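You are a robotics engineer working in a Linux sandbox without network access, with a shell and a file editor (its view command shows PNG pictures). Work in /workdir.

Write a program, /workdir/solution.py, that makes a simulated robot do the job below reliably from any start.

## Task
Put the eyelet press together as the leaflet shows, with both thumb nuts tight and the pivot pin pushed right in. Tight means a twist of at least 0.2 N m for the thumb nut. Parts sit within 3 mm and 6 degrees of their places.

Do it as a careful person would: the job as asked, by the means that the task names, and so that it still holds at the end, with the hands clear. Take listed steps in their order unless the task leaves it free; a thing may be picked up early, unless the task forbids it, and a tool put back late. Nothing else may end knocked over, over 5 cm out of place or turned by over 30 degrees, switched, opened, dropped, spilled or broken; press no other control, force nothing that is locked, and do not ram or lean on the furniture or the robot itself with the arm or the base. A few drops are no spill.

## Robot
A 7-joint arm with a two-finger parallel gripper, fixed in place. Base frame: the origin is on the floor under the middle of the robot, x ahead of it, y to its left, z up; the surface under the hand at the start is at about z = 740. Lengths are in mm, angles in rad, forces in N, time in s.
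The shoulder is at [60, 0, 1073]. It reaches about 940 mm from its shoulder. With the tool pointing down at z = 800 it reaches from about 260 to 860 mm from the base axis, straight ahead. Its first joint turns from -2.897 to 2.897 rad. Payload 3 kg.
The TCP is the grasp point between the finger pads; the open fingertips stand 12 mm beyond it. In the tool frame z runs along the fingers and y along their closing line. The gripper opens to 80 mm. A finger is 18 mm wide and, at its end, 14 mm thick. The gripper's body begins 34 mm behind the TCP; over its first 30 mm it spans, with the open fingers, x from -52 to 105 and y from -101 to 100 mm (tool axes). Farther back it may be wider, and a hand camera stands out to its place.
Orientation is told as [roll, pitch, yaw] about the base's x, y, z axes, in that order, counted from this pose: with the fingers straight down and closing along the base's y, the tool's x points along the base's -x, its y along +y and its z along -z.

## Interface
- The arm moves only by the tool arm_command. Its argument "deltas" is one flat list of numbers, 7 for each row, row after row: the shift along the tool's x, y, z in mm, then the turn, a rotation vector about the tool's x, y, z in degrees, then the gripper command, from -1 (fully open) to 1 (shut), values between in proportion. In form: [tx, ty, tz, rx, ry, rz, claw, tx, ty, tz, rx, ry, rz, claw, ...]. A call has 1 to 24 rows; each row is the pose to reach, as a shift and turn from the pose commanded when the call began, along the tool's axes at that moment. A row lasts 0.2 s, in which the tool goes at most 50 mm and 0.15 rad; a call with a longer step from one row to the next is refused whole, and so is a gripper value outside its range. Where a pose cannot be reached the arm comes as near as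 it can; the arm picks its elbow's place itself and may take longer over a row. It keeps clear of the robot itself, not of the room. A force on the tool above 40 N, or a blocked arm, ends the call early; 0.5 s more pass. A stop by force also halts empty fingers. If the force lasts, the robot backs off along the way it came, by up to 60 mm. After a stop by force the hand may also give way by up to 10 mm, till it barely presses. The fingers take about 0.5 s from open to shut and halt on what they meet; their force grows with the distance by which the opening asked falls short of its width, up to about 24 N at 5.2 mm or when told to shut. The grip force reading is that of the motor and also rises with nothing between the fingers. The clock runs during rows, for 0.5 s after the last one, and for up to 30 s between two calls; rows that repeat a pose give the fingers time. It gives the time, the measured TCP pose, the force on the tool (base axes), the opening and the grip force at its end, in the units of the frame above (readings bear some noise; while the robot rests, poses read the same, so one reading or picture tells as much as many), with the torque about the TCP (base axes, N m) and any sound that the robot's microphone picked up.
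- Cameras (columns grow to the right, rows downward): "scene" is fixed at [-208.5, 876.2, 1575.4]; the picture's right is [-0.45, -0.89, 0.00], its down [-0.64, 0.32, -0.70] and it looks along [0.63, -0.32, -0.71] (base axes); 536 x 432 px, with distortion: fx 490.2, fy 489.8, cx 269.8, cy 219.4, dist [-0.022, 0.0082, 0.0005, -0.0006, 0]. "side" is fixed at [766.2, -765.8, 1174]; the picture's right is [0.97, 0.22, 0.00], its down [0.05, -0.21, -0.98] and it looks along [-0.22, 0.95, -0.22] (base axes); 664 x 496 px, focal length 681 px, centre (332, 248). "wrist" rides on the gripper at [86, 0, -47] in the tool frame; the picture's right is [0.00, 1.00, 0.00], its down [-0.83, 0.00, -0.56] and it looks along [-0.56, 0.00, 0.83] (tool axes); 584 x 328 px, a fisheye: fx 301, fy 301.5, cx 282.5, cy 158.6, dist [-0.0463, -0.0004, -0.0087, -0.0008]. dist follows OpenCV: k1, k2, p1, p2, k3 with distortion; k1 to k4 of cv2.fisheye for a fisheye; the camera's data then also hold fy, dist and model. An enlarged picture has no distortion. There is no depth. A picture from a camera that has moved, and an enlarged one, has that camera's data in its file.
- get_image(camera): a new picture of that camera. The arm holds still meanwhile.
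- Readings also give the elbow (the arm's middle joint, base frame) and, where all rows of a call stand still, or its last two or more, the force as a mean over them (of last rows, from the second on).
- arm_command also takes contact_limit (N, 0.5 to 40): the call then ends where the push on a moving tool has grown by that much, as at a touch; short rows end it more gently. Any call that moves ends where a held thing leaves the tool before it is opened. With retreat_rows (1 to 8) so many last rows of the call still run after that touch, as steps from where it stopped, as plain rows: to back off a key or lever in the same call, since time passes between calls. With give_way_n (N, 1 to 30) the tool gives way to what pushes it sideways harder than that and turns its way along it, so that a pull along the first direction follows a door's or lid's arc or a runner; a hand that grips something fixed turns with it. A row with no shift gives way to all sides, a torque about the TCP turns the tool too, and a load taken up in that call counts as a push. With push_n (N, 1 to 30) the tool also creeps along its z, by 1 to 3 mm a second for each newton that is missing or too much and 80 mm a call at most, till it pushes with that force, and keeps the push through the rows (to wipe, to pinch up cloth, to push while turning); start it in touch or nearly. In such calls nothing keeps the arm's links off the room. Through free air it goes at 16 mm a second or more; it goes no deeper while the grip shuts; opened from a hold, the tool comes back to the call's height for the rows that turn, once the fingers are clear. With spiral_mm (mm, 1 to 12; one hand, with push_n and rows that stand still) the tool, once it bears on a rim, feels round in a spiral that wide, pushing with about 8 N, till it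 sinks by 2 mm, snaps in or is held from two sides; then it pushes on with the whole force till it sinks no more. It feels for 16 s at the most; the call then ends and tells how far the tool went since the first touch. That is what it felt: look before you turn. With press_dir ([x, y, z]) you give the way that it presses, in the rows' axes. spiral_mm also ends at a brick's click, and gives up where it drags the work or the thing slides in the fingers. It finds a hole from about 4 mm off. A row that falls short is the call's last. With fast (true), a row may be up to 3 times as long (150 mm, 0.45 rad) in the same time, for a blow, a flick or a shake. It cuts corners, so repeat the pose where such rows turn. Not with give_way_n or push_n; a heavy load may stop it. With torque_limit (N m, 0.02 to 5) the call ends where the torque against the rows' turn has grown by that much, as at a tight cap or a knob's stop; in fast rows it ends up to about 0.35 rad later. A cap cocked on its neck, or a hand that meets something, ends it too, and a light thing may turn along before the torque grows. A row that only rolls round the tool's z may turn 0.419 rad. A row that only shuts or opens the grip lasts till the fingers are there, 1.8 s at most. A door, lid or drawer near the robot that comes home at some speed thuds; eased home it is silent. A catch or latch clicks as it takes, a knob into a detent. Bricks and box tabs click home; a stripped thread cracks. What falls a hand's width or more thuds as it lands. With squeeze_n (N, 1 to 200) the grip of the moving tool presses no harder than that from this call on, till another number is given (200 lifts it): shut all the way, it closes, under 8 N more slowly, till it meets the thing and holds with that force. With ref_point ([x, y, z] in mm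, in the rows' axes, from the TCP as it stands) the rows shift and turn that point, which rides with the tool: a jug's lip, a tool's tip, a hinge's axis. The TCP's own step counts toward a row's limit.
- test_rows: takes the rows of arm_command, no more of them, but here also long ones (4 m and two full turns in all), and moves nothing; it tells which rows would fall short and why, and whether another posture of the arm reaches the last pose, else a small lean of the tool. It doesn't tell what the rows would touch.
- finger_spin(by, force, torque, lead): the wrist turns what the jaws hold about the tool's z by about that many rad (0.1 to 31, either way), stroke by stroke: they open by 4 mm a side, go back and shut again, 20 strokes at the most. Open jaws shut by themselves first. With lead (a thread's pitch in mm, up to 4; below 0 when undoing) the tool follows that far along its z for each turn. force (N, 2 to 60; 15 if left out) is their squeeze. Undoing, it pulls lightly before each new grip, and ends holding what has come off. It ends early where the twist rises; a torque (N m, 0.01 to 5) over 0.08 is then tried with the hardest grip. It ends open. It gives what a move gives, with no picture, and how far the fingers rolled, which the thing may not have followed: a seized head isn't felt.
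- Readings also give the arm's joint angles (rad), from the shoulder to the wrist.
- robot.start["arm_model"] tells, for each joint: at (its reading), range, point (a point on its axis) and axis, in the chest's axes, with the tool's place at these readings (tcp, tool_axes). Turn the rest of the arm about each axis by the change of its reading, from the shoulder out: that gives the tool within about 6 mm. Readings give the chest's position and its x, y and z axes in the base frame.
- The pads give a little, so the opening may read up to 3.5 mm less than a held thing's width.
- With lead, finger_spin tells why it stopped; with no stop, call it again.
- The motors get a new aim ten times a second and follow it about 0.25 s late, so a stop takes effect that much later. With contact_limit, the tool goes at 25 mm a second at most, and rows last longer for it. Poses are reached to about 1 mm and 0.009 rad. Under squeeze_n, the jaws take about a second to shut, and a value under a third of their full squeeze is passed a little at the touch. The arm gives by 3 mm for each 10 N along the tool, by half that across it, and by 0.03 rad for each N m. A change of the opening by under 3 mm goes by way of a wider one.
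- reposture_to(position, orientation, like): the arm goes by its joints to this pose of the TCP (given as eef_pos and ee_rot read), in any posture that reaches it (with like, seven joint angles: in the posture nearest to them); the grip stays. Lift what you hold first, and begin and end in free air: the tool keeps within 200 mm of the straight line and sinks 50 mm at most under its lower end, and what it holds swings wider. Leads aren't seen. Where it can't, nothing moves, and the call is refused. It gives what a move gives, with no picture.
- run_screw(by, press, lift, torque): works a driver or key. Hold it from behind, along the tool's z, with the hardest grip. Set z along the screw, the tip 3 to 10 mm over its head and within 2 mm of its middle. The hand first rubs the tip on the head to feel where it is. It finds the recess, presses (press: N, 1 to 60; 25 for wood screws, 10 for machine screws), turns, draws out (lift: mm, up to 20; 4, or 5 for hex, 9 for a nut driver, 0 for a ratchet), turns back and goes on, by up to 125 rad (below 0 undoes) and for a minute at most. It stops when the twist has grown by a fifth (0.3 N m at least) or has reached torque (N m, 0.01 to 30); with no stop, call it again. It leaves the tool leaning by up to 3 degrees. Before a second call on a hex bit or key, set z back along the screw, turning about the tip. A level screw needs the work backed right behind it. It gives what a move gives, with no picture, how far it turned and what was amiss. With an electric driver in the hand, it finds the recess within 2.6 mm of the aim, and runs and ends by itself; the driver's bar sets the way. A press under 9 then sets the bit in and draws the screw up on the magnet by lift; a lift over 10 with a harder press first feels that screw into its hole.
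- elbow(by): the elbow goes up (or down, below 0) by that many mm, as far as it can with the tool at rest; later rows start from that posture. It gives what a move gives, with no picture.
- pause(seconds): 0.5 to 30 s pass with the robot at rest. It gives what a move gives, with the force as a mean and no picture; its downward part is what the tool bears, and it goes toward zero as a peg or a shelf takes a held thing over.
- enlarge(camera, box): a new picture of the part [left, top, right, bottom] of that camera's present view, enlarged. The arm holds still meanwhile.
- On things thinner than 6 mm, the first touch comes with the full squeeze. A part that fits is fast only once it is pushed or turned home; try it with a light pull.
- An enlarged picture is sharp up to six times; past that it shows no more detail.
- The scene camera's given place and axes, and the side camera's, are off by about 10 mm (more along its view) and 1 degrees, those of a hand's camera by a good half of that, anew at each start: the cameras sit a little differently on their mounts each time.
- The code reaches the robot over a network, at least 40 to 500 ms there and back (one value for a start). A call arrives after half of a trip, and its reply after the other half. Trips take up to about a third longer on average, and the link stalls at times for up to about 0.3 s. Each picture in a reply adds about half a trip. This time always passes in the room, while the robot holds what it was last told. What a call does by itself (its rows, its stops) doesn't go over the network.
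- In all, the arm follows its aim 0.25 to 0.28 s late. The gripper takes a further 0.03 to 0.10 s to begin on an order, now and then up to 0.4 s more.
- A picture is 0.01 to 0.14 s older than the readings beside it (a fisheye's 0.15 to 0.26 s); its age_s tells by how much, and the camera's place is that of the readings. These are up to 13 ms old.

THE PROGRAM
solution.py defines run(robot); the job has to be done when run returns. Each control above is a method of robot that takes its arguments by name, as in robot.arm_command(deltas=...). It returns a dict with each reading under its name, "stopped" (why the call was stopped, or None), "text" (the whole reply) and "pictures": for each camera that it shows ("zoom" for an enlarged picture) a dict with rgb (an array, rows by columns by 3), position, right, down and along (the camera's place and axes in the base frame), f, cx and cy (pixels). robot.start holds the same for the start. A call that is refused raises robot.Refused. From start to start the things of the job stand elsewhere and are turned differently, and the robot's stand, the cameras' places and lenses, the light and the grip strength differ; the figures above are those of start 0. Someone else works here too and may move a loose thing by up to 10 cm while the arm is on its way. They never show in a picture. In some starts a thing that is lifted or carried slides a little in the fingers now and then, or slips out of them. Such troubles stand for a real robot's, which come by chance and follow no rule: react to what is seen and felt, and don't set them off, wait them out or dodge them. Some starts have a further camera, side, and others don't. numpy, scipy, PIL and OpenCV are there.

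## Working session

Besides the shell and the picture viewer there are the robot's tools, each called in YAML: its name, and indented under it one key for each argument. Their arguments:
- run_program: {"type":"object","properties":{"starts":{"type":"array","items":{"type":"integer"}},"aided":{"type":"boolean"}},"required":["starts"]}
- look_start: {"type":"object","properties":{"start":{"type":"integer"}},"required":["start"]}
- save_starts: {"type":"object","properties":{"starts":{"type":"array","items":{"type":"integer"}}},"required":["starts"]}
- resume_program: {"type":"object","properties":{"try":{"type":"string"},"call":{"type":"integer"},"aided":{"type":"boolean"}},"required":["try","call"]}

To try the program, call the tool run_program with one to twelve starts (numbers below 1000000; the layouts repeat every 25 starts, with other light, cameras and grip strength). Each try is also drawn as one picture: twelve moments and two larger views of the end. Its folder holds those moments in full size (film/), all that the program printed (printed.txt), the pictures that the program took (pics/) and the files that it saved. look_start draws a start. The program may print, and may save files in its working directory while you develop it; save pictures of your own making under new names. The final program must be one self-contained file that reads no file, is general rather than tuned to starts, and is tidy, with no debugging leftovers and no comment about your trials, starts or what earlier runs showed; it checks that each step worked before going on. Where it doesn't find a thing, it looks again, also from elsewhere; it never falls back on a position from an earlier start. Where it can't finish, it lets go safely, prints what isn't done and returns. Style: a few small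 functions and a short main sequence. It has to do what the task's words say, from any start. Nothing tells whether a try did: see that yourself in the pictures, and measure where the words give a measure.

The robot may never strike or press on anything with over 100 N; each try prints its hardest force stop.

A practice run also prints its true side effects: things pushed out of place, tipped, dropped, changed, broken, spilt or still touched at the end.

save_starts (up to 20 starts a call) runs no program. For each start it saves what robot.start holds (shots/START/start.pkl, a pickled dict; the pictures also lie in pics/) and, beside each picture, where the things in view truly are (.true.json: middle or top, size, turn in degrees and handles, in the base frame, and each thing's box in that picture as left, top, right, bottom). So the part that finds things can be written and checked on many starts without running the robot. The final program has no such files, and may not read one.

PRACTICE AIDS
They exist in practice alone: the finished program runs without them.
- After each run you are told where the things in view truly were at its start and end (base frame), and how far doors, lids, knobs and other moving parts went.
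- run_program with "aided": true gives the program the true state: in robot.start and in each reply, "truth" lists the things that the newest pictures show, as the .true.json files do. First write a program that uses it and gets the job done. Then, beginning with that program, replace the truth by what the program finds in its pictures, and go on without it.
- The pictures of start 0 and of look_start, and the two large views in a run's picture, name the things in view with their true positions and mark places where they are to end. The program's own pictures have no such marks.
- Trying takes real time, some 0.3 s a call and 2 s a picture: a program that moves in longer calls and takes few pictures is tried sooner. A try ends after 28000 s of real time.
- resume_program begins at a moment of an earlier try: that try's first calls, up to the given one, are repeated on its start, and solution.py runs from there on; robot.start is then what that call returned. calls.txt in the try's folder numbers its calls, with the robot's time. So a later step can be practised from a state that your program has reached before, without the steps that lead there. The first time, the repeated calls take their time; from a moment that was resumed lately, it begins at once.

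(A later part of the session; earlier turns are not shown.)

```bash
cd /workdir && ls && wc -l src/*.py && cat build.py && cat src/a_*.py src/b_*.py src/c_*.py
```

```text
build.py
dev
m.png
m2.png
m3.png
mont.py
pics
runs
shots
solution.py
src
start0
tl.py
tl2.py
   58 src/a_geometry.py
  132 src/b_shapes.py
   96 src/c_models.py
  159 src/d_vision.py
  126 src/e_find.py
  150 src/f_arm.py
  140 src/g_plan.py
  276 src/h_bench.py
  102 src/i_route.py
  242 src/j_steps.py
 1481 total
"""build.py            -> final solution.py (no #dbg lines)
build.py dev [stop=NAME] [from=RUN:CALL] [extra=FILE] -> with logging harness"""
import sys,glob,pickle,re
parts=[open(f).read().strip('\n') for f in sorted(glob.glob('/workdir/src/*.py'))]
s='\n\n\n'.join(parts)+'\n'
if 'dev' in sys.argv:
    o=dict(a.split('=') for a in sys.argv[2:])
    if 'extra' in o: s+=open(o['extra']).read()
    s+=open('/workdir/dev/harness.py').read()+f"STOP={o.get('stop')!r}\n"
    if 'from' in o:
        r,c=o['from'].split(':');st,_,_,states=pickle.load(open(f'/workdir/runs/{r}/log.pkl','rb'))
        s+=f"START=pickle.loads({pickle.dumps(st)!r})\nSTATE=pickle.loads({states[int(c)]!r})\n"
    else: s+='START=STATE=None\n'
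else: s=''.join(l for l in s.splitlines(True) if not l.rstrip().endswith('#dbg'))
compile(s,'solution.py','exec');open('/workdir/solution.py','w').write(s);print(s.count('\n'),'lines')
from collections import namedtuple
from functools import cache, cached_property
from itertools import product

import cv2
import numpy as np
from numpy.linalg import inv, norm
from scipy.spatial.transform import Rotation

# ---------------------------------------------------------------- poses (4 x 4, mm and degrees)

X, Y, Z = np.eye(3)
DOWN = np.diag([-1.0, 1.0, -1.0, 1.0])


def unit(v):
    return v / np.maximum(norm(v, axis=-1, keepdims=True), 1e-12)


def pose(axes=np.eye(3), at=(0, 0, 0)):
    T = np.eye(4)
    T[:3, :3], T[:3, 3] = axes, at
    return T


def shift(x=0.0, y=0.0, z=0.0):
    return pose(at=(x, y, z))


def turn(axis, degrees):
    return pose(cv2.Rodrigues(np.radians(degrees) * np.asarray(axis, float))[0])


def nudge(step):
    """Pose from a shift (mm) and a rotation vector (rad)."""
    return pose(cv2.Rodrigues(np.array(step[3:], float))[0], step[:3])


def rotvec(T):
    return Rotation.from_matrix(T[:3, :3]).as_rotvec()


def apply(T, points):
    return np.asarray(points, float) @ T[:3, :3].T + T[:3, 3]


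def heading(v):
    return np.degrees(np.arctan2(v[1], v[0]))


def angle(a, b):
    return np.degrees(np.arccos(np.clip(unit(a) @ unit(b), -1, 1)))


def between(A, B, share):
    D = inv(A) @ B
    return A @ nudge(share * np.r_[D[:3, 3], rotvec(D)])


# ---------------------------------------------------------------- shapes, made of convex solids

def circle(r, z, x=0.0, n=36):
    a = np.arange(n) * 2 * np.pi / n
    return np.c_[x + r * np.cos(a), r * np.sin(a), np.full(n, z)]


def oblong(x0, x1, half, z, corner=0.0, n=2):
    """Level outline whose corners are sharp, cut off (n = 2) or round."""
    mids = [(x1 - corner, half - corner), (x0 + corner, half - corner),
            (x0 + corner, corner - half), (x1 - corner, corner - half)]
    return np.array([(x + corner * np.cos(a), y + corner * np.sin(a), z) for k, (x, y) in enumerate(mids)
                     for a in np.pi / 2 * (k + np.linspace(0, 1, n if corner else 1))])


class Solid:
    """The convex body through a row of outlines, with its faces and edges."""

    def __init__(self, outlines, paint, bevel=0.5):
        self.outlines, self.corners, self.paint, self.bevel = np.array(outlines), np.concatenate(outlines), paint, bevel
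        a, b = self.outlines, np.roll(outlines, -1, 1)
        ends = np.cross(a, b).sum(1, keepdims=True) + 0 * a
        n = unit(np.r_[ends[:1], np.cross((b - a)[:-1] + (b - a)[1:], a[1:] - a[:-1]), ends[-1:]])
        n *= np.sign(np.sum(n * (np.r_[a[:1], a] - self.corners.mean(0)), 2))[..., None]
        faces = slice(a.shape[1] - 1, 1 - a.shape[1])
        self.normals, self.offsets = np.concatenate(n)[faces], np.sum(n * np.r_[a[:1], a], 2).ravel()[faces]
        self.edges = np.concatenate([*np.dstack([a, b, n[:-1], n[1:]]),
                                     *np.dstack([a[:-1], a[1:], n[1:-1], np.roll(n[1:-1], 1, 1)])])

    def distance(self, points):
        return (points @ self.normals.T - self.offsets).max(1)

    def top(self, xy, T):
        """The height of the solid, in this pose, over each of the places; 0 beside it."""
        normals = self.normals @ T[:3, :3].T
        up = np.where(np.abs(normals[:, 2]) < 1e-6, 1e-6, normals[:, 2])
        z = (self.offsets + normals @ T[:3, 3] - xy @ normals[:, :2].T) / up
        high = z[..., up > 0].min(-1)
        return np.where(high >= z[..., up < 0].max(-1), high, 0)

    def hides(self, points, eye):
        out = points @ self.normals.T - self.offsets + 0.15
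        rate = (eye - points) @ self.normals.T
        cross = -out / np.where(np.abs(rate) < 1e-9, 1e-9, rate)
        return np.where(rate < 0, cross, 0).max(1) < np.where(rate < 0, 1, cross).min(1)


def slab(x0, x1, half, z0, z1, paint, corner=0.0, n=2, bevel=0.5):
    return [Solid([oblong(x0, x1, half, z, corner, n) for z in (z0, z1)], paint, bevel)]


def lathe(profile, paint, at=np.eye(4), bevel=0.3):
    """A solid of revolution about z through a list of (radius, height)."""
    return [Solid([apply(at, circle(r, z)) for r, z in profile], paint, bevel)]


def plate(outline, y0, y1, paint, bevel=0.4):
    """An outline of (x, z), drawn out along y."""
    x, z = np.transpose(outline)
    return [Solid([np.c_[x, 0 * x + y, z] for y in (y0, y1)], paint, bevel)]


def moved(solids, T):
    return [Solid(apply(T, s.outlines), s.paint, s.bevel) for s in solids]


def rim(r, at):
    """Edges of a circle on a flat face, such as the mouth of a hole."""
    ring = apply(at, circle(r, 0, n=20))
    return np.c_[ring, np.roll(ring, -1, 0), np.tile(at[:3, 2], (len(ring), 2))]


def stroke(a, b, normal):
    """A straight edge on a flat face."""
    return np.r_[a, b, normal, normal][None]


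class Shape:
    """Solids and rims, with points spread along their edges."""

    def __init__(self, solids, rims=(), spacing=2.0):
        groups = [s.edges for s in solids] + list(rims)
        edges = np.concatenate(groups)
        self.solids, self.corners = solids, np.unique(edges[:, :6].reshape(-1, 3), axis=0)
        self.middle, self.half = (self.corners.max(0) + self.corners.min(0)) / 2, np.ptp(self.corners, axis=0) / 2
        owner = np.repeat(np.arange(len(groups)), [len(g) for g in groups])
        length = norm(edges[:, 3:6] - edges[:, :3], axis=1)
        count = np.maximum(1, length / spacing + 0.437).astype(int)
        share = np.concatenate([(np.arange(c) + 0.5) / c for c in count])[:, None]
        edges, owner = np.repeat(edges, count, 0), np.repeat(owner, count)
        self.points = edges[:, :3] * (1 - share) + edges[:, 3:6] * share
        self.along, self.n1, self.n2 = unit(edges[:, 3:6] - edges[:, :3]), edges[:, 6:9], edges[:, 9:]
        self.owner, self.is_rim = owner, owner >= len(solids)
        self.weight = np.where(self.is_rim, 1, np.minimum(1, np.repeat(length / count, count) / spacing))
        self.weight *= (np.bincount(owner, self.weight)[owner] / self.weight.sum()) ** -0.4 / 1.5
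        self.bevel = np.array([s.bevel for s in solids] + [0] * len(rims))[owner]
        self.paint = np.array([s.paint for s in solids] + [""] * len(rims))[owner]
        covered = [self.distance(self.points + 0.1 * n - 0.05 * unit(self.n1 + self.n2)) < 0 for n in (self.n1, self.n2)]
        self.seam = (covered[0] | covered[1]) & ~self.is_rim
        self.sharp = (np.sum(self.n1 * self.n2, 1) < 0.6) | self.is_rim

    @cached_property
    def inside(self):
        """For each paint, a few points that lie within solids of that paint."""
        core = np.array([s.corners.mean(0) for s in self.solids])
        i = np.random.default_rng(0).choice(len(self.points), 40, p=unit(self.weight * ~self.is_rim) ** 2)
        points = 0.75 * self.points[i] + 0.25 * core[self.owner[i]]
        return [(paint, points[self.paint[i] == paint]) for paint in set(self.paint[i])]

    def distance(self, points):
        return np.min([np.full(len(points), 1e3)] + [s.distance(points) for s in self.solids], 0)

    def hides(self, points, eye):
        near = norm(np.cross(unit(points - eye), self.middle - eye), axis=1) < norm(self.half)
        if near.any():
            near[near] = np.any([s.hides(points[near], eye) for s in self.solids], 0)
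        return near

    def edges_seen(self, eye):
        """Indices and places of the edge points that show from the eye."""
        ray = unit(eye - self.points)
        f1, f2 = np.sum(ray * self.n1, 1), np.sum(ray * self.n2, 1)
        outline = f1 * f2 < 0
        i = np.flatnonzero((outline | self.sharp & (np.minimum(f1, f2) > 0.08)) & ~self.seam)
        i = i[~self.hides(self.points[i], eye)]
        both, bevel = self.n1[i] + self.n2[i], self.bevel[i, None]
        out = unit(np.cross(ray[i], self.along[i]))
        out = np.where(outline[i, None], out * np.sign(np.sum(out * both, 1))[:, None], unit(both))
        core = self.points[i] - bevel * both / (1 + np.sum(self.n1[i] * self.n2[i], 1))[:, None]
        return i, core + bevel * out


# ---------------------------------------------------------------- the parts, the trays and the hand

STUDS, BOSS, PIVOT = (31.5, 86.5), -65.5, (-39.2, 60.5)
FLOOR, STUD_TOP, PITCH = 4.0, 123.2, 1.25
MOUNT = pose(np.c_[Y, unit(np.array([-0.827, 0, -0.5622])), unit(np.array([-0.5622, 0, 0.827]))], (85.8, 0, -46.5))


def base_shape():
    studs = [s for x in STUDS for s in lathe([(3.9, 17), (3.9, STUD_TOP - 1), (3, STUD_TOP)], "steel", shift(x))]
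    return Shape(slab(-107.5, 107.5, 42.5, 1, 17, "green", 14, 6, 1.0) + studs
                 + lathe([(17, 17), (15.1, 33.8)], "green", shift(BOSS)), [rim(4.2, shift(BOSS, 0, 33.8))], 2.5)


def head_shape():
    cheek = [(-56.5, 51.2), (-16.5, 51.2), (-16.5, 62.2), (-27.5, 72), (-49.5, 72), (-56.5, 64)]
    solids = (slab(-94.5, 94.5, 17, 0, 25.8, "green", 6.2) + slab(-56.5, -16.5, 13, 25.8, 51.2, "green")
              + plate(cheek, 5.3, 13, "green") + plate(cheek, -13, -5.3, "green")
              + lathe([(8.7, 25.8), (8.2, 30)], "steel", shift(-74.5)))
    bores = [rim(3.15, shift(PIVOT[0], 13 * s, PIVOT[1]) @ turn(X, -90 * s)) for s in (-1, 1)]
    return Shape(solids, bores + [rim(4.4, shift(x, 0, 25.8)) for x in (22.5, 77.5)] + [rim(7, shift(-74.5, 0, 30))])


def lever_shape():
    handle = [(8.9, 42.6), (10.45, 46.5), (10.45, 93.8), (10.1, 96.7), (7.2, 98.8), (0.1, 100.5)]
    solids = (slab(-13.1, 18.7, 5, 0, 29.2, "steel") + lathe(handle, "red", HANDLE, 0)
              + plate([(-13.1, 14.5), (-13.1, 29.1), (-43.3, 20.1), (-43.3, 14.5)], -5, 5, "steel")
              + plate([(-4.9, 29.2), (10.4, 29.2), (18.5, 80), (7.9, 80)], -5, 5, "steel"))
    return Shape(solids, [rim(3.6, shift(-0.2, 5 * s, 13.9) @ turn(X, -90 * s)) for s in (-1, 1)])


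def tray_shape(half, fittings, holes=()):
    walls = [s for side in (0, 180) for s in moved(
        moved(slab(6 - half, half - 6, 1.7, 0, 12, "cream"), shift(0, 118.3))
        + slab(half - 3.4, half, 114, 0, 12, "cream"), turn(Z, side))]
    blocks = [s for x, y, a, b, top in fittings for s in moved(slab(-a, a, b, FLOOR, top, "cream"), shift(x, y))]
    return Shape(slab(2 - half, half - 2, 118, 0, FLOOR, "cream", 5) + walls + blocks,
                 [rim(r, shift(*at)) for r, *at in holes], 4)


@cache
def hand_shape(opening, whole=True):
    """The fingers and, if whole, the gripper's body with its cameras and the wrist."""
    knuckle = oblong(-10.5, 10.5, 6, -26) + 20.5 * Y
    finger = (plate([(-9, -6), (9, -6), (9, 9), (6, 12), (-6, 12), (-9, 9)], 0, 14, "black")
              + [Solid([knuckle, end], "white") for end in (oblong(-9, 9, 3.5, -6) + 10.5 * Y, knuckle - 9 * Z)])
    solids = [s for side in (0, 180) for s in moved(finger, turn(Z, side) @ shift(0, opening / 2))]
    if whole:
        solids += (plate([(-19, -34), (19, -34), (30, -100), (-30, -100)], -102, 102, "white")
                   + slab(-52, -24, 21, -86, -43, "black") + moved(slab(-16, 16, 16, -28, 0, "black"), MOUNT)
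                   + plate([(25, -92), (85, -58), (92, -70), (32, -104)], -8, 8, "black")
                   + slab(-48, 48, 48, -270, -100, "white", 28) + slab(-30, 30, 90, -150, -100, "white"))
    return Shape(solids, spacing=5)


def pad_marks(opening):
    """The crisp edges of both finger pads."""
    return Shape([], [stroke(*(np.add(ends, opening / 2 * Y) * (1, side, 1)), X) for ends in PAD_EDGES for side in (-1, 1)], 0.4)


def leaflet_shape():
    """The board that leans at the back of the table, with the lines between its pictures."""
    lean = turn(X, 60)
    lines = [((x, 8, 0), (x, 270, 0)) for x in np.linspace(-204, 204, 5)] + [((-204, y, 0), (204, y, 0)) for y in (8, 96)]
    return Shape(moved(slab(-213.5, 213.5, 151, -3, 0, "paper"), lean @ shift(0, 151)),
                 [stroke(*apply(lean, ends), lean[:3, 2]) for ends in lines], 6)


PAD_EDGES = [((9, 9.35, -5), (9, 9.35, 7)), ((9, 14.25, -5), (9, 14.25, 7)), ((-7, 8.3, -6), (7, 8.3, -6)),
             ((7.5, 0, 10.4), (7.5, 13, 10.4)), ((-9, 1, -5.7), (-9, 8, -5.7)), ((9, 1, -5.9), (9, 8, -5.9))]
HANDLE = shift(4.3, 0, 30) @ turn(Y, 10.05)
NUT = Shape(lathe([(13.1, 5.1), (13.1, 16.3)], "brass", bevel=0.45) + lathe([(7.9, 0), (7.9, 5.1)], "brass"),
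            [rim(4.45, shift(z=16.3))], 1)
SHAPES = {
    "base": base_shape(),
    "head": head_shape(),
    "column": Shape(slab(-44.5, 44.5, 17, 0, 55, "green", 5.1), [rim(4.45, shift(x, 0, 55)) for x in (-27.5, 27.5)]),
    "gauge": Shape(slab(-71.1, 71.1, 17, 0, 6, "black", 3) + slab(-71.1, -63.5, 14, 6, 34, "black"),
                   [rim(4.5, shift(x, 0, 6)) for x in (-1, 54)]),
    "lever": lever_shape(),
    "nut 1": NUT,
    "nut 2": NUT,
    "ram": Shape(lathe([(13, 0), (13, 10.9)], "black", bevel=0.4)
                 + lathe([(3.9, -64.9), (6, -56.1), (6, 0)], "steel"), spacing=1.5),
    "pin": Shape(lathe([(7.95, 0), (7.95, 16.1)], "black", bevel=1.5)
                 + lathe([(1.8, -30), (3, -28.4), (3, 0)], "steel"), spacing=1),
    "die": Shape(lathe([(10, 12.4), (10, 25.1)], "steel", bevel=1) + lathe([(2.5, 0), (3.9, 1.5), (3.9, 12.4)], "steel")
                 + lathe([(2.8, 25.1), (2, 29.1)], "steel", bevel=0), [rim(7.5, shift(z=25.1))], 1),
    "spring": Shape(lathe([(11.6, 0), (11.6, 21.3)], "steel", bevel=1), [rim(9.5, shift(z=21.3))], 1),
    "narrow tray": tray_shape(110, [(-65, 75, 10.5, 10.5, 44), (-65, -75, 9, 9, 20), (-65, 0, 7, 7, 12),
                                    (43, 82.5, 20, 1.5, 12), (43, 67.5, 20, 1.5, 12), (36, -13, 9.5, 7, 6.5)],
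                              [(6.5, -65, 75, 44), (4.5, -65, -75, 20)]),
    "wide tray": tray_shape(125, [(-50, -75, 3, 20, 12), (40, -75, 3, 20, 12)]),
    "leaflet": leaflet_shape(),
}
```

```bash
cd /workdir && cat src/d_*.py src/e_*.py
```

```text
# ---------------------------------------------------------------- pictures, and fitting shapes to their edges

class View:
    """An enlarged picture of the hand camera and the tool pose that it was taken from."""

    def __init__(self, picture, tool, mount, opening, wide):
        self.rgb, self.tool, self.mount, self.opening = picture["rgb"], tool, mount, opening
        self.f, self.centre = picture["f"], np.array([picture["cx"], picture["cy"]]) - 0.5
        self.size = np.array(self.rgb.shape[1::-1])
        rgb = self.rgb.astype(np.float32) + 20
        around = cv2.blur(cv2.blur(rgb.mean(2), (29, 29)), (29, 29))[..., None] + 12
        r, g, b = cv2.GaussianBlur((rgb / around) ** 1.5 / 1.5, (0, 0), 0.8).transpose(2, 0, 1)
        self.tone = np.dstack([(r + g + b) / 3, 2.5 * (r - g), 2.0 * (g - b)])
        self.wide, self.hand, self.screens = wide, {}, []

    @property
    def camera(self):
        return self.tool @ self.mount

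    @cached_property
    def paints(self):
        """For each paint, how much each pixel looks like it (0 to 1), judged against the table's wood."""
        r, g, b = np.log(cv2.GaussianBlur(self.rgb.astype(np.float32), (0, 0), 1.2) + 6).transpose(2, 0, 1)
        light, red, yellow = (v - np.median(v[::4, ::4]) for v in ((r + g + b) / 3, r - g, g - b))
        green = ramp(red - yellow, -0.12, -0.28) * ramp(red, -0.08, -0.18)
        pale = ramp(red + yellow, -0.04, -0.18) * (1 - green)
        grain = cv2.GaussianBlur(np.abs(light - cv2.GaussianBlur(light, (0, 0), 3)), (0, 0), 2)
        return {"green": green, "red": ramp(red, 0.25, 0.55), "brass": ramp(yellow - red, 0.1, 0.3) * ramp(yellow, 0, 0.2),
                "black": ramp(light, 0, -0.6) * ramp(red + yellow, 0.1, -0.15) * (1 - green),
                "cream": pale * ramp(light, -0.6, -0.2), "steel": pale * ramp(grain, 0.01, 0.09),
                "paper": ramp(red + yellow, -0.1, -0.3) * ramp(cv2.blur(grain * (red + yellow < -0.2), (41, 41)), 0.01, 0.05)}

    def project(self, points):
        x, y, z = self.camera[:3, :3].T @ np.reshape(points, (-1, 3)).T + inv(self.camera)[:3, 3:]
        scale = self.f / np.maximum(z, 1)
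        return np.c_[x * scale + self.centre[0], y * scale + self.centre[1]].reshape(*np.shape(points)[:-1], 2)

    def on_level(self, pixels, z):
        """Where the rays through these pixels meet the height z."""
        flat = (np.asarray(pixels, float) - self.centre) / self.f
        ray = np.concatenate([flat, np.ones_like(flat[..., :1])], -1) @ self.camera[:3, :3].T
        return self.camera[:3, 3] + ray * (z - self.camera[2, 3]) / np.minimum(ray[..., 2:], -1e-3)

    def frames(self, px):
        u, v = px[..., 0], px[..., 1]
        return (u > 3) & (v > 3) & (u < self.size[0] - 4) & (v < self.size[1] - 4)

    def shows(self, points):
        return self.frames(self.project(points)) & ~hidden(points, self.camera[:3, 3], self.screens)

    def edges(self, shape, T):
        """The shape's edge points in sight: indices, places in the shape, pixels and directions across."""
        i, local = shape.edges_seen(apply(inv(T), self.camera[:3, 3]))
        seen = self.shows(apply(T, local))
        i, local = i[seen], local[seen]
        px = self.project(apply(T, local))
        along = unit(self.project(apply(T, local + 0.1 * shape.along[i])) - px)
        return i, local, px, along[:, ::-1] * (1, -1)


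def hidden(points, eye, things):
    return np.any([np.zeros(len(points))] + [shape.hides(apply(inv(T), points), apply(inv(T), eye))
                                             for shape, T in things], 0)


def ramp(value, none, full):
    return np.clip((value - none) / (full - none), 0, 1)


def sample(image, px):
    px = px.astype(np.float32)
    return cv2.remap(image, px[..., 0], px[..., 1], cv2.INTER_LINEAR, borderMode=cv2.BORDER_REPLICATE)


def nearest_edges(view, px, across, reach):
    """How far across from each pixel a like-running edge lies, and how clear that edge is (0 to 1)."""
    steps = np.arange(-int(reach) - 3, int(reach) + 4.0)
    line, along = px[:, None] + steps[:, None] * across[:, None], (across[:, ::-1] * (1, -1))[:, None]
    left, mid, right = (sample(view.tone, line + k * along) for k in (-2, 0, 2))
    mean = (left + mid + right) / 3
    slope = norm(mean[:, 2:] - mean[:, :-2], axis=2) / 2
    askew = norm(right - left, axis=2)[:, 2:-2] / 4
    a, b, c = slope[:, :-2], slope[:, 1:-1], slope[:, 2:]
    strength = np.maximum(b - 1.5 * askew - 0.004, 0) * ((b >= a) & (b > c))
    clear = strength / (strength + 0.025)
    k = np.argmax(clear * np.exp(-1.2 * (steps[2:-2] / reach) ** 2), 1)
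    a, b, c, clear = (v[np.arange(len(k)), k] for v in (a, b, c, clear))
    return steps[2:-2][k] + np.clip((c - a) / np.maximum(2 * (2 * b - a - c), 1e-9), -0.5, 0.5), clear


def edge_errors(shape, T, view, reach):
    """For each edge point in sight: its misfit (mm), clearness, weight, place, and the way that the misfit runs."""
    i, local, px, across = view.edges(shape, T)
    if len(i) == 0:
        return np.zeros(0), np.zeros(0), np.zeros(0), local, local
    p = apply(inv(view.camera) @ T, local)
    scale = p[:, 2] / view.f
    offset, clear = nearest_edges(view, px, across, np.clip(reach / np.median(scale), 2.5, 60))
    way = np.c_[across, -np.sum(across * p[:, :2], 1) / p[:, 2]] @ view.camera[:3, :3].T
    return offset * scale, clear, shape.weight[i], apply(T, local), way


def slopes(frame, places, ways):
    """How the misfits change with a small shift and turn in this frame."""
    ways = ways @ frame[:3, :3]
    return np.c_[ways, np.cross(apply(inv(frame), places), ways)]


def robust_step(A, errors, weights, reach, so_far, spread):
    """Least squares that passes over stray edges and stays within about the spread (mm, degrees) of the guess."""
    prior = (0.4 / np.multiply(spread, np.resize([1, 1, 1, *np.radians([1, 1, 1])], len(spread)))) ** 2
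    step = np.zeros(len(spread))
    for _ in range(4):
        w = weights / (1 + ((errors - A @ step) * 2.5 / reach) ** 2) ** 2
        step = np.linalg.solve(A.T @ (A * w[:, None]) + np.diag(prior), A.T @ (w * errors) - prior * so_far)
    return step


def narrowing(reach):
    return [r for r in (12, 9, 7, 5, 4, 3, 2.4, 1.8, 1.3, 1, 0.8, 0.7) if r <= reach]


def fit(shape, T, views, spread, reach, frame=None):
    """The pose near T that lays the shape's edges on those of the pictures, and how well it does (0 to 1)."""
    frame = shift(*apply(T, shape.middle)) if frame is None else frame
    local, so_far = inv(frame) @ T, np.zeros(6)
    for r in narrowing(reach):
        errors, clear, weight, places, ways = map(np.concatenate, zip(*(
            edge_errors(shape, frame @ local, view, r) for view in views)))
        step = robust_step(slopes(frame, places, ways), errors, clear * weight, r, so_far, spread)
        frame, so_far = frame @ nudge(step), so_far + step
    pixel = np.mean([norm(frame[:3, 3] - view.camera[:3, 3]) / view.f for view in views])
    met = np.sum(weight * clear * np.exp(-(errors / (0.25 + 0.7 * pixel)) ** 2))
    return frame @ local, met / (weight.sum() + 0.2 * shape.weight[shape.sharp & ~shape.seam].sum())


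def fit_held(shape, T, view, doubt):
    """(Score, pose) of a part between the fingers: near T, unless it has clearly slid or swung there."""
    found = []
    for drop, tilt, swing in [(0, 0, 0.15), *product((0, 3, 6, 10, -3), (0, -5, 5, -11, 11), [2])]:
        U = shift(z=-drop) @ view.tool @ turn(Y, tilt) @ inv(view.tool) @ T
        U, score = fit(shape, U, [view], [0.3, 0.1, 0.3, 0.3, swing, 0.5], 1.8 + swing, view.tool)
        found.append((score - doubt * swing - 0.002 * norm(apply(U - T, shape.corners), axis=1).max(), U))
    return max(found, key=lambda f: f[0])


def calibrate(mount, base, views, finger_views, reach):
    """Corrects the camera's mount in place, from pictures of the base and of the fingers; gives the base's pose."""
    so_far, fingers = np.zeros(12), [pad_marks(80)] * len(finger_views)
    for r in np.repeat(narrowing(reach), 2):
        rows = []
        for view, shape in zip(views + finger_views, [SHAPES["base"]] * len(views) + fingers):
            errors, clear, weight, places, ways = edge_errors(shape, base if view in views else view.tool, view, r)
            A = np.c_[slopes(base, places, ways) * (view in views), -slopes(view.camera, places, ways)]
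            rows.append((A, errors, clear * weight))
        step = robust_step(*map(np.concatenate, zip(*rows)), r, so_far, [20, 20, 5, 0.05, 0.05, 5, 8, 8, 8, 1, 1, 1])
        base, mount[:], so_far = base @ nudge(step[:6]), mount @ nudge(step[6:]), so_far + step
    return base

# ---------------------------------------------------------------- finding things on the table

FLAT, TILTED = [6, 6, 0.05, 0.02, 0.02, 10], [6, 6, 1.5, 3, 3, 10]
LANDMARKS = {"base": ("green", (0, 0, 15)), "leaflet": ("paper", (150, 15, 26)),
             "narrow tray": ("cream", (-15, 20, 4)), "wide tray": ("cream", (0, 60, 4)),
             "head": ("green", (0, 0, 20)), "column": ("green", (0, 0, 45)), "lever": ("red", (17, 0, 100)),
             "gauge": ("black", (-20, 0, 12)), "nut 1": ("brass", (0, 0, 12)), "nut 2": ("brass", (0, 0, 12)),
             "ram": ("black", (0, 0, 5)), "pin": ("black", (0, 0, 8)),
             "spring": ("steel", (0, 0, 16)), "die": ("steel", (0, 0, 21))}
ROUND = ("die", "spring", "nut 1", "nut 2", "ram", "pin")
# How a part can rest on the table, as turns about its x and y: first as it is laid out, then as it may fall.
RESTS = {"die": [(0, 0), (0, 90), (0, 61), (0, 153)], "gauge": [(0, 0), (96, 0), (-96, 0), (0, 191.5), (0, -90)],
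         "column": [(0, 0), (90, 0), (0, 90)], "head": [(0, 0), (90, 0), (-90, 0)],
         "nut 1": [(0, 0), (0, 90), (0, 180)], "nut 2": [(0, 0), (0, 90), (0, 180)], "spring": [(0, 0), (0, 90)],
         "ram": [(0, 83), (0, 180)], "lever": [(0, 0), (86, 0), (-86, 0)], "pin": [(0, 90), (0, 180)]}


def rests(name):
    turns = [turn(X, x) @ turn(Y, y) for x, y in RESTS.get(name, [(0, 0)])]
    return [shift(z=-apply(R, SHAPES[name].corners)[:, 2].min() * (name in RESTS)) @ R for R in turns]


def edge_map(view, blur):
    """The direction of the picture's edges as a doubled angle, spread over so many pixels."""
    gy, gx = np.gradient(view.tone, axis=(0, 1))
    power = np.sum(gx * gx + gy * gy, 2)
    doubled = np.dstack([np.sum(gx * gx - gy * gy, 2), np.sum(2 * gx * gy, 2)])
    return cv2.GaussianBlur(doubled / (cv2.blur(power, (5, 5)) + 8e-4)[..., None], (0, 0), blur)


def paint_share(shape, T, view, places=np.zeros((1, 3))):
    """How much of the shape shows in its own paints, with the pose shifted by each of the places."""
    return np.prod([sample(view.paints[paint], view.project(places[:, None] + apply(T, points))).mean(1)
                    ** (0.5 if paint == "steel" else 1) for paint, points in shape.inside], 0)


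def guesses(name, rest, view, table, spot):
    """(Score, pose) where the outline of the thing at rest suits the picture: near the spot, or else where its paint is."""
    shape, (paint, mark), found = SHAPES[name], LANDMARKS[name], []
    step = int(np.clip(shape.half.max() / 11, 2, 9))
    if spot is None:
        pixels = step * np.argwhere(cv2.blur(view.paints[paint], (step ** 2,) * 2)[::step, ::step] > 0.3)[:, ::-1]
        places = view.on_level(pixels, table + 2 + apply(rest, mark)[2])
        places = places[view.shows(places) & (norm(places[:, :2], axis=1) < 1030)].astype(np.float32)
        edges, eye = edge_map(view, 0.6 * step), 400 * Z
    else:
        mark, edges, eye = shape.middle, edge_map(view, 5), view.camera[:3, 3] - spot
        pixels = view.project(spot) + list(product(range(-112, 113, 8), repeat=2))
        places = view.on_level(pixels, table + 2 + apply(rest, mark)[2])
    for yaw in range(0, 360, 360 if name in ROUND and abs(rest[2, 2]) > 0.99 else 6) if len(places) else ():
        T = pose((turn(Z, yaw) @ rest)[:3, :3]) @ shift(*np.negative(mark))
        if yaw == 0 or spot is not None:
            i, outline = shape.edges_seen(apply(inv(T), eye))
            i, outline = i[::len(i) // 70 + 1], outline[::len(i) // 70 + 1]
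        share = paint_share(shape, T, view, places) if spot is None else np.ones(len(places))
        best = np.flatnonzero(share >= 0.5 * share.max())
        along = shape.along[i] @ T[:3, :3].T @ view.camera[:3, :2]
        doubled = 2 * np.arctan2(along[:, 1], along[:, 0])
        px = view.project(places[best, None] + apply(T, outline))
        met = -np.sum(sample(edges, px) * np.c_[np.cos(doubled), np.sin(doubled)], 2) * view.frames(px)
        match = share[best] * met.sum(1) / (view.frames(px).sum(1) + len(i))
        found += [(match[k], shift(*places[best[k]]) @ T) for k in np.argsort(-match)[:1000 // step ** 2]]
    return distinct(shape, found, 3 * step, 12)


def distinct(shape, found, apart, count):
    """The best of these (score, pose) that lie apart from each other."""
    found = sorted(found, key=lambda f: -f[0])
    ends = np.array([apply(T, shape.middle + np.diag(shape.half)) for _, T in found])
    kept, free = [], np.ones(len(found), bool)
    while free.any() and len(kept) < count:
        kept.append(np.argmax(free))
        free &= norm(ends - ends[kept[-1]], axis=2).max(1) > apart
    return [found[k] for k in kept]


def overlap(shape, T, things):
    """The share of the shape that would lie inside other things."""
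    points = apply(T, np.concatenate([points for _, points in shape.inside]))
    return max([np.mean(other.distance(apply(inv(U), points)) < -1) for other, U in things], default=0)


def gap_under(shape, T, things, table):
    """How far the thing is above the table or the broad thing that bears it."""
    low = apply(T, shape.corners)
    low = (low[low[:, 2] < low[:, 2].min() + 2] * 0.7 + 0.3 * apply(T, shape.middle))[:, :2], low[:, 2].min()
    tops = np.array([solid.top(low[0], U) for other, U in things for solid in other.solids] + [0 * low[0][:, 0] + table])
    return low[1] - np.median(np.where(tops < low[1] + 12, tops, table).max(0))


def freedom(name, T):
    return TILTED if name == "gauge" or T[2, 2] < 0.99 else FLAT


def refine(name, T, views, reach, things, table):
    """(Score, pose) of a thing that rests on the table or on other things, fitted from near T."""
    shape = SHAPES[name]
    views = [view for view in views if view.frames(view.project(apply(T, shape.points))).any()] or views
    if freedom(name, T) is FLAT:
        ray = apply(T, LANDMARKS[name][1]) - np.mean([view.camera[:3, 3] for view in views], 0)
        T = shift(*-ray / ray[2] * gap_under(shape, T, things, table)) @ T
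    T, score = fit(shape, T, views, freedom(name, T), reach)
    sense = ramp(overlap(shape, T, things), 0.35, 0.05) * ramp(abs(gap_under(shape, T, things, table)), 25, 5)
    return score * sense * max((paint_share(shape, T, v)[0] for v in views if v.wide), default=1) ** 0.5, T


def polish(name, T, views, things, table):
    """The best (score, pose) from T and from poses turned a little against it."""
    about, reach = shift(*apply(T, LANDMARKS[name][1])), np.clip(SHAPES[name].half.max() / 7, 3, 7)
    turns = {"lever": [turn(Z, a) for a in (-30, -15, 15, 30)], "gauge": [turn(T[:3, 1], a) for a in (-14, -7, 7, 14)],
             "ram": [turn(T[:3, 1], a) for a in (-12, 12)], "pin": [turn(T[:3, 1], -10)]}.get(name, [])
    turns += [shift(*x * T[:3, 0]) for x in (-102, 102)] * (name == "leaflet")
    turns += [shift(2 * x, 2 * y) for x, y, _ in circle(1, 0, n=5)] * (name in ROUND)
    return max((refine(name, about @ D @ inv(about) @ T, views, reach, things, table) for D in [np.eye(4)] + turns),
               key=lambda found: found[0])


def search(name, rest, views, things, table, spot=None):
    """Likely (score, pose) of the thing where it rests this way up, best first."""
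    shape, size = SHAPES[name], SHAPES[name].half.max()
    rough = [(match, T) for view in views for match, T in guesses(name, rest, view, table, spot)
             if overlap(shape, T, things) < 0.5]
    found = distinct(shape, [refine(name, T, views, np.clip(size / 7, 3, 12), things, table)
                             for _, T in distinct(shape, rough, 5 + size / 8, 16)], 10, 4)
    return distinct(shape, [polish(name, T, views, things, table) for _, T in found], 10, 4)
```

```bash
cd /workdir && cat src/f_*.py src/g_*.py
```

```text
# ---------------------------------------------------------------- the arm

class Trouble(Exception):
    """A step did not work."""


class Arm:
    """Moves the tool and keeps track of the pose that was commanded."""

    def __init__(self, robot):
        self.robot, self.reading, self.claw, self.bias = robot, robot.start, -1.0, np.eye(4)
        self.aim, self.load = self.tool, 0.0
        model = robot.start["arm_model"]
        self.zero, self.limits = np.array(model["at"]), np.array(model["range"]).T
        self.axes, self.pivots = unit(np.array(model["axis"])), np.array(model["point"])
        self.chest = pose(np.transpose(robot.start["chest axes"]), robot.start["chest position"])
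        self.flange = pose(Rotation.from_matrix(np.transpose(model["tool_axes"])).as_matrix(), model["tcp"])
        self.shoulder = apply(self.chest, self.pivots[0])

    @property
    def tool(self):
        axes = Rotation.from_euler("xyz", self.reading["ee_rot"]).as_matrix()
        return pose(axes, self.reading["eef_pos"]) @ DOWN @ self.bias

    @property
    def joints(self):
        return np.array(self.reading["joint angles"])

    @property
    def opening(self):
        return self.reading["grip_width"]

    @property
    def force(self):
        return np.array(self.reading["wrist_force"])

    @property
    def is_empty(self):
        """Whether the fingers have shut further than their load would let them."""
        return self.claw == 1 and self.opening < self.load - 5

    def forward(self, q):
        """For rows of joint angles: the tool's poses, and each joint's axes and places."""
        R, p = np.tile(self.chest[:3, :3], (len(q), 1, 1)), np.tile(self.chest[:3, 3], (len(q), 1))
        axes, pivots = [], []
        for axis, pivot, a in zip(self.axes, self.pivots, (q - self.zero).T[:, :, None, None]):
            axes.append(R @ axis)
            pivots.append(R @ pivot + p)
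            K = np.cross(np.eye(3), axis)
            R = R @ (np.eye(3) + np.sin(a) * K + (1 - np.cos(a)) * (K @ K))
            p = pivots[-1] - R @ pivot
        T = np.tile(np.eye(4), (len(q), 1, 1))
        T[:, :3, :3], T[:, :3, 3] = R, p
        return T @ self.flange, np.array(axes), np.array(pivots)

    def forearm(self, q):
        """Points along the core of the wrist and the forearm, for rows of joint angles."""
        _, axes, pivots = self.forward(q)
        return np.stack([pivots[5] + share * (pivots[3] - pivots[5]) + side * (1 - share) * axes[5]
                         for share in (0, 0.2, 0.4, 0.6) for side in (-70, 0, 70)], 1)

    def postures(self, tools, like=None, margin=0.14):
        """Elbow-up joint angles for each tool pose, so far inside the joints' ranges; NaN where there are none."""
        tools, middle = np.array(tools), self.limits[:, 6].mean()
        q = np.zeros((len(tools), 7)) + ([0, 0.4, 0, 1.7, 0, 0.9, 0] if like is None else like)
        if like is None:
            q[:, 0] = np.arctan2(*(tools[:, :2, 3] - 200 * tools[:, :2, 2] - self.shoulder[:2]).T[::-1])
            q[:, 6] = q[:, 0] - np.arctan2(-tools[:, 1, 0] - tools[:, 0, 1], tools[:, 1, 1] - tools[:, 0, 0])
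        low, high = self.limits + [[margin], [-margin]]
        low[3] = 0.48 + margin
        for k in range(40):
            wish, q = q, np.clip(q, low, high)
            if like is None and k < 10:
                q[:, 6] = wish[:, 6] = (wish[:, 6] - middle + np.pi) % (2 * np.pi) - np.pi + middle
            T, axes, pivots = self.forward(q)
            J = np.concatenate([np.cross(axes, T[:, :3, 3] - pivots) / 300, axes], 2).transpose(1, 2, 0)
            J *= (q == wish)[:, None]
            twist = Rotation.from_matrix(tools[:, :3, :3] @ T[:, :3, :3].transpose(0, 2, 1)).as_rotvec()
            error = np.c_[(tools[:, :3, 3] - T[:, :3, 3]) / 300, twist]
            ease = np.zeros_like(q)
            ease[:, 2] = -0.4 * q[:, 2] * (k < 28)
            rest = error[..., None] - J @ ease[..., None]
            Jt = J.transpose(0, 2, 1)
            step = ease + (Jt @ np.linalg.solve(J @ Jt + 1e-3 * np.eye(6), rest))[..., 0]
            q = q + step / np.maximum(1, norm(step, axis=1, keepdims=True) / 0.5)
        q[(norm(error, axis=1) > 1e-3) | (np.abs(q[:, 2] * np.sin(q[:, 1])) > 0.45)] = np.nan
        return q

    def swing(self, T, q):
        """Goes by the joints; where the robot finds no way for that, it is led along the same path."""
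        orientation = Rotation.from_matrix((T @ DOWN)[:3, :3]).as_euler("xyz")
        try:
            reading = self.robot.reposture_to(position=T[:3, 3].tolist(), orientation=orientation.tolist(), like=q.tolist())
        except self.robot.Refused:
            path = np.linspace(self.joints, q, int(np.abs(q - self.joints) @ (25, 25, 25, 20, 10, 10, 10)) + 3)
            return self.rows([*self.forward(path)[0][1:-1], T])
        return self.arrived(T, reading)

    def arrived(self, T, reading):
        self.reading = reading
        short = reading["stopped"] or "out of reach" in reading["text"]
        self.aim = self.tool if short else T
        if self.is_empty:
            raise Trouble("it is not in the fingers")
        return not short

    def rows(self, poses, **options):
        """Runs through the poses; tells whether it got to the last."""
        for part in (poses[k:k + 24] for k in range(0, len(poses), 24)):
            steps = [inv(self.aim) @ T for T in part]
            deltas = [float(v) for D in steps for v in (*D[:3, 3], *np.degrees(rotvec(D)), self.claw)]
            if not self.arrived(part[-1], self.robot.arm_command(deltas=deltas, **options)):
                return False
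        return True

    def line(self, T, step=25.0, roll=6.0, wait=0, rest=0, **options):
        """Goes straight to T by so many mm and degrees a row, with still rows before and after."""
        D = inv(self.aim) @ T
        n = int(max(norm(D[:3, 3]) / step, np.degrees(norm(rotvec(D))) / roll)) + 1
        way = [between(self.aim, T, (k + 1) / n) for k in range(n)]
        return self.rows([self.aim] * wait + way + [T] * rest, **options)

    def creep(self, T):
        """Goes slowly to T, where nothing should be in the way."""
        if not self.line(T, 4, rest=1, contact_limit=5) and norm(self.tool[:3, 3] - T[:3, 3]) > 3:
            raise Trouble("something is in the way")

    def settle(self, T, tip=(0, 0, 0)):
        """Corrects the aim till a point that rides with the tool is where it would be at T."""
        for gain in (0.8, 0.6, 0.5, 0.4):
            miss, twist = apply(T, tip) - apply(self.tool, tip), rotvec(inv(self.tool) @ T)
            if norm(miss) < 0.55 and norm(twist) < 0.012:
                break
            about = shift(*tip) @ nudge([0, 0, 0, *twist * (norm(twist) > 0.008)]) @ inv(shift(*tip))
            self.rows([shift(*gain * miss) @ self.aim @ about] * 2)

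    def press(self, way, force, rows):
        """Pushes this way with so many newtons, and gives way to the sides meanwhile."""
        self.rows([self.aim] * rows, push_n=force, give_way_n=1.5, press_dir=(way @ self.aim[:3, :3]).tolist())
        self.aim = self.tool

    def open(self, opening):
        self.claw = 1 - min(opening, 80) / 40
        self.rows([self.aim] * 2)

    def shut(self, width):
        """Shuts the fingers on a thing of this width; from now on each move checks that it is still there."""
        self.claw, self.load = 1, width
        self.rows([self.aim] * 3, squeeze_n=200)

# ---------------------------------------------------------------- choosing grasps

# Where the middle of the pads may go on each part (they close along y), the width there, and the extra cost.
PINCHES = {
    "die": [(shift(z=z), 20, 0) for z in (19, 24)],
    "gauge": [(shift(x, 0, 4), 34, abs(x) / 40) for x in range(-56, 57, 14)]
             + [(shift(-67.3, 0, 20), 28, 1.5), (shift(-67.3, 0, 24) @ turn(Z, 90), 7.6, 5)],
    "column": [(shift(x, 0, 47), 34, abs(x) / 10) for x in range(-36, 37, 12)]
              + [(shift(x, y, 27.5) @ turn(X, 90), 55, 4) for x in (-34, 34) for y in (-8, 8)],
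    "head": [(shift(x, 0, 17), 34, abs(x + 7) / 8) for x in range(-7, 29, 7)]
            + [(shift(x, 0, z), 26, abs(x + 7) / 8) for x in (-24, -31) for z in (42, 56)]
            + [(shift(-36.5, 0, 48) @ turn(Z, 90), 40, 5)],
    "nut 1": [(shift(z=12), 26, 0)],
    "nut 2": [(shift(z=12), 26, 0)],
    "spring": [(shift(z=z), 23.3, 0) for z in (12, 15)],
    "ram": [(shift(z=z), 26, 0) for z in (7, 10, 13)] + [(shift(z=z), 12, 1) for z in (-16, -32)],
    "lever": [(HANDLE @ shift(z=85) @ turn(Z, a), 20.9, abs(a) / 90) for a in range(-60, 91, 30)],
    "pin": [(shift(z=z), 16, 0) for z in (8, 11, 14)],
}
GAP = 6.0
# Sideways and upward margins (mm), with what it costs to come nearer than that.
FINGER_MARGINS = ((1, 1, np.inf), (3, 1, 3), (5, 1, 1), (8, 2.5, 0.6))
BODY_MARGINS = ((2, 2, np.inf), (5, 5, 3), (10, 10, 1), (20, 20, 0.3))
ARM_MARGINS = ((50, 60, np.inf), (75, 85, 1))
PART_MARGINS = ((8, -1, np.inf), (25, -1, 1))


def spins(name, step=15):
    """The turns that leave a part looking the same."""
    return np.array([turn(Z, a) for a in range(0, 360, step if name in ROUND else 180 if name == "column" else 360)])


def levelled(name, T):
    """A round part that lies, turned about its own axis till its y is level."""
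    if name not in ROUND or abs(T[2, 2]) > 0.99:
        return T
    y = unit(np.cross(Z, T[:3, 2]))
    return pose(np.c_[np.cross(y, T[:3, 2]), y, T[:3, 2]], T[:3, 3])


def distance(things, points):
    """How far the points are from the nearest of the things, at the least."""
    flat = points.reshape(-1, 3)
    gaps = np.full(len(flat), 200.0)
    for shape, T in things:
        near = norm(flat - apply(T, shape.middle), axis=1) < norm(shape.half) + gaps
        gaps[near] = np.minimum(gaps[near], shape.distance(apply(inv(T), flat[near])))
    return gaps.reshape(points.shape[:-1])


def skin(shape, spacing):
    """Points on the edges and just under the faces of a shape."""
    low, high = shape.middle - shape.half, shape.middle + shape.half
    grid = np.stack(np.meshgrid(*(np.arange(b - 0.5, a, -spacing) for a, b in zip(low, high))), -1).reshape(-1, 3)
    depth = shape.distance(grid)
    return np.r_[shape.corners, shape.points, grid[(depth < 0) & (depth > -spacing)]]


@cache
def hand_points(width):
    """Points on the fingers, as they go from this width to open, and on the rest of the hand."""
    body = skin(hand_shape(width), 8)
    return np.concatenate([skin(hand_shape(w, False), 4) for w in (width, width + 2 * GAP)]), body[body[:, 2] < -33]


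@cache
def grasps(name):
    """The tool poses in the part's frame at which it can be held, with their widths, depths and costs."""
    shape, found = SHAPES[name], []
    pad = np.array([(x, 0, z) for x in np.arange(-8.5, 9) for z in np.arange(-5.5, 12) if abs(x) + z < 18])
    for frame, width, cost in PINCHES[name]:
        hand = hand_shape(width + 2 * GAP)
        for lean, flip, back in product(range(0, 360, 10), (0,) if name in ROUND else (0, 180), range(3, 14, 2)):
            G = frame @ turn(Y, lean) @ turn(Z, flip) @ DOWN @ shift(z=-back)
            patch = pad[shape.distance(apply(G, pad + (width / 2 - 0.6) * Y)) < 0]
            room = hand.distance(apply(inv(G), shape.points[::3])).min()
            if len(patch) > 20 and room > 2.5:
                blind = ramp(shape.distance(apply(G, MOUNT[None, :3, 3]))[0], 29, 14)
                price = cost + 12 / norm(patch.std(0)) + 2 * (room < 4.5) + 12 * blind
                found.append((G, width, 12 - patch[:, 2].min(), price))
    return tuple(map(np.array, zip(*found)))


class Relief:
    """The heights of the things around a place, one for each square millimetre."""

    def __init__(self, things, table, around, half=420):
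        self.corner, self.heights = np.round(around[:2]) - half, np.full((2 * half, 2 * half), table, np.float32)
        for shape, T in things:
            for solid in shape.solids:
                corners = apply(T, solid.corners)[:, :2] - self.corner
                low, high = np.clip([corners.min(0), corners.max(0) + 2], 0, 2 * half).astype(int)
                part = np.s_[low[0]:high[0], low[1]:high[1]]
                top = solid.top(np.moveaxis(np.mgrid[part], 0, -1) + self.corner, T)
                self.heights[part] = np.maximum(self.heights[part], top)

    def crowding(self, points, margins):
        """The cost of each row of points coming down this near to the things."""
        cells = np.clip(points[..., :2] - (self.corner - 0.5).astype(np.float32), 0, len(self.heights) - 1).astype(np.int32)
        cells, cost = cells[..., 0] * len(self.heights) + cells[..., 1], np.zeros(len(points))
        for aside, above, price in margins:
            disc = cv2.getStructuringElement(cv2.MORPH_ELLIPSE if aside < 15 else cv2.MORPH_RECT, (2 * aside + 1,) * 2)
            cost[(points[..., 2] - cv2.dilate(self.heights, disc).ravel()[cells]).min(1) < above] += price
        return cost


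def posture_costs(arm, q):
    """The cost of coming near a joint's end, of a stretched arm or wrist, and of an elbow swung aside."""
    spare = np.minimum(q - arm.limits[0], arm.limits[1] - q).min(1)
    cost = ramp(spare, 0.5, 0) + ramp(q[:, 3], 1.0, 0.6) + 2 * ramp(q[:, 5], 0.4, 0) + 20 * np.abs(q[:, 2] * np.sin(q[:, 1]))
    return np.nan_to_num(cost, nan=np.inf)


def stance_costs(arm, relief, tools, widths):
    """What it costs to bring the hand down to each of these poses: for crowding and for the arm's posture."""
    cost = np.zeros(len(tools))
    for width in set(widths):
        for points, margins in zip(hand_points(width), (FINGER_MARGINS, BODY_MARGINS)):
            left = np.flatnonzero((widths == width) & np.isfinite(cost))
            for i in (left[k:k + 1000] for k in range(0, len(left), 1000)):
                T = tools[i].astype(np.float32)
                cost[i] += relief.crowding(np.float32(points) @ T[:, :3, :3].transpose(0, 2, 1) + T[:, None, :3, 3], margins)
    i = np.flatnonzero(np.isfinite(cost))
    if len(i):
        q, raised = arm.postures(tools[i]), tools[i]
        raised[:, 2, 3] = np.maximum(raised[:, 2, 3], relief.heights.min() + 220)
        cost[i] += np.maximum(posture_costs(arm, q), posture_costs(arm, arm.postures(raised, np.nan_to_num(q))))
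        cost[i] += relief.crowding(arm.forearm(np.nan_to_num(q)), ARM_MARGINS)
    return cost


def holding_costs(bench, relief, tools, widths, most_lean=62, most_roll=22):
    """The cost of each tool pose in a table that has a row for each width; what was tried before costs more."""
    lean, roll = np.degrees(np.arccos(np.clip(-tools[..., 2, 2], -1, 1))), np.degrees(np.abs(tools[..., 2, 1]))
    i = np.nonzero((lean < most_lean) & (roll < most_roll))
    stale = sum(2.5 * ramp(norm((tools[i] - T) * (1, 1, 1, 0.01), axis=(1, 2)), 0.6, 0.15) for T in bench.tried)
    cost = np.full(lean.shape, np.inf)
    cost[i] = (lean[i] / 35) ** 2 + stance_costs(bench.arm, relief, tools[i], widths[i[0]]) + stale
    return cost
```

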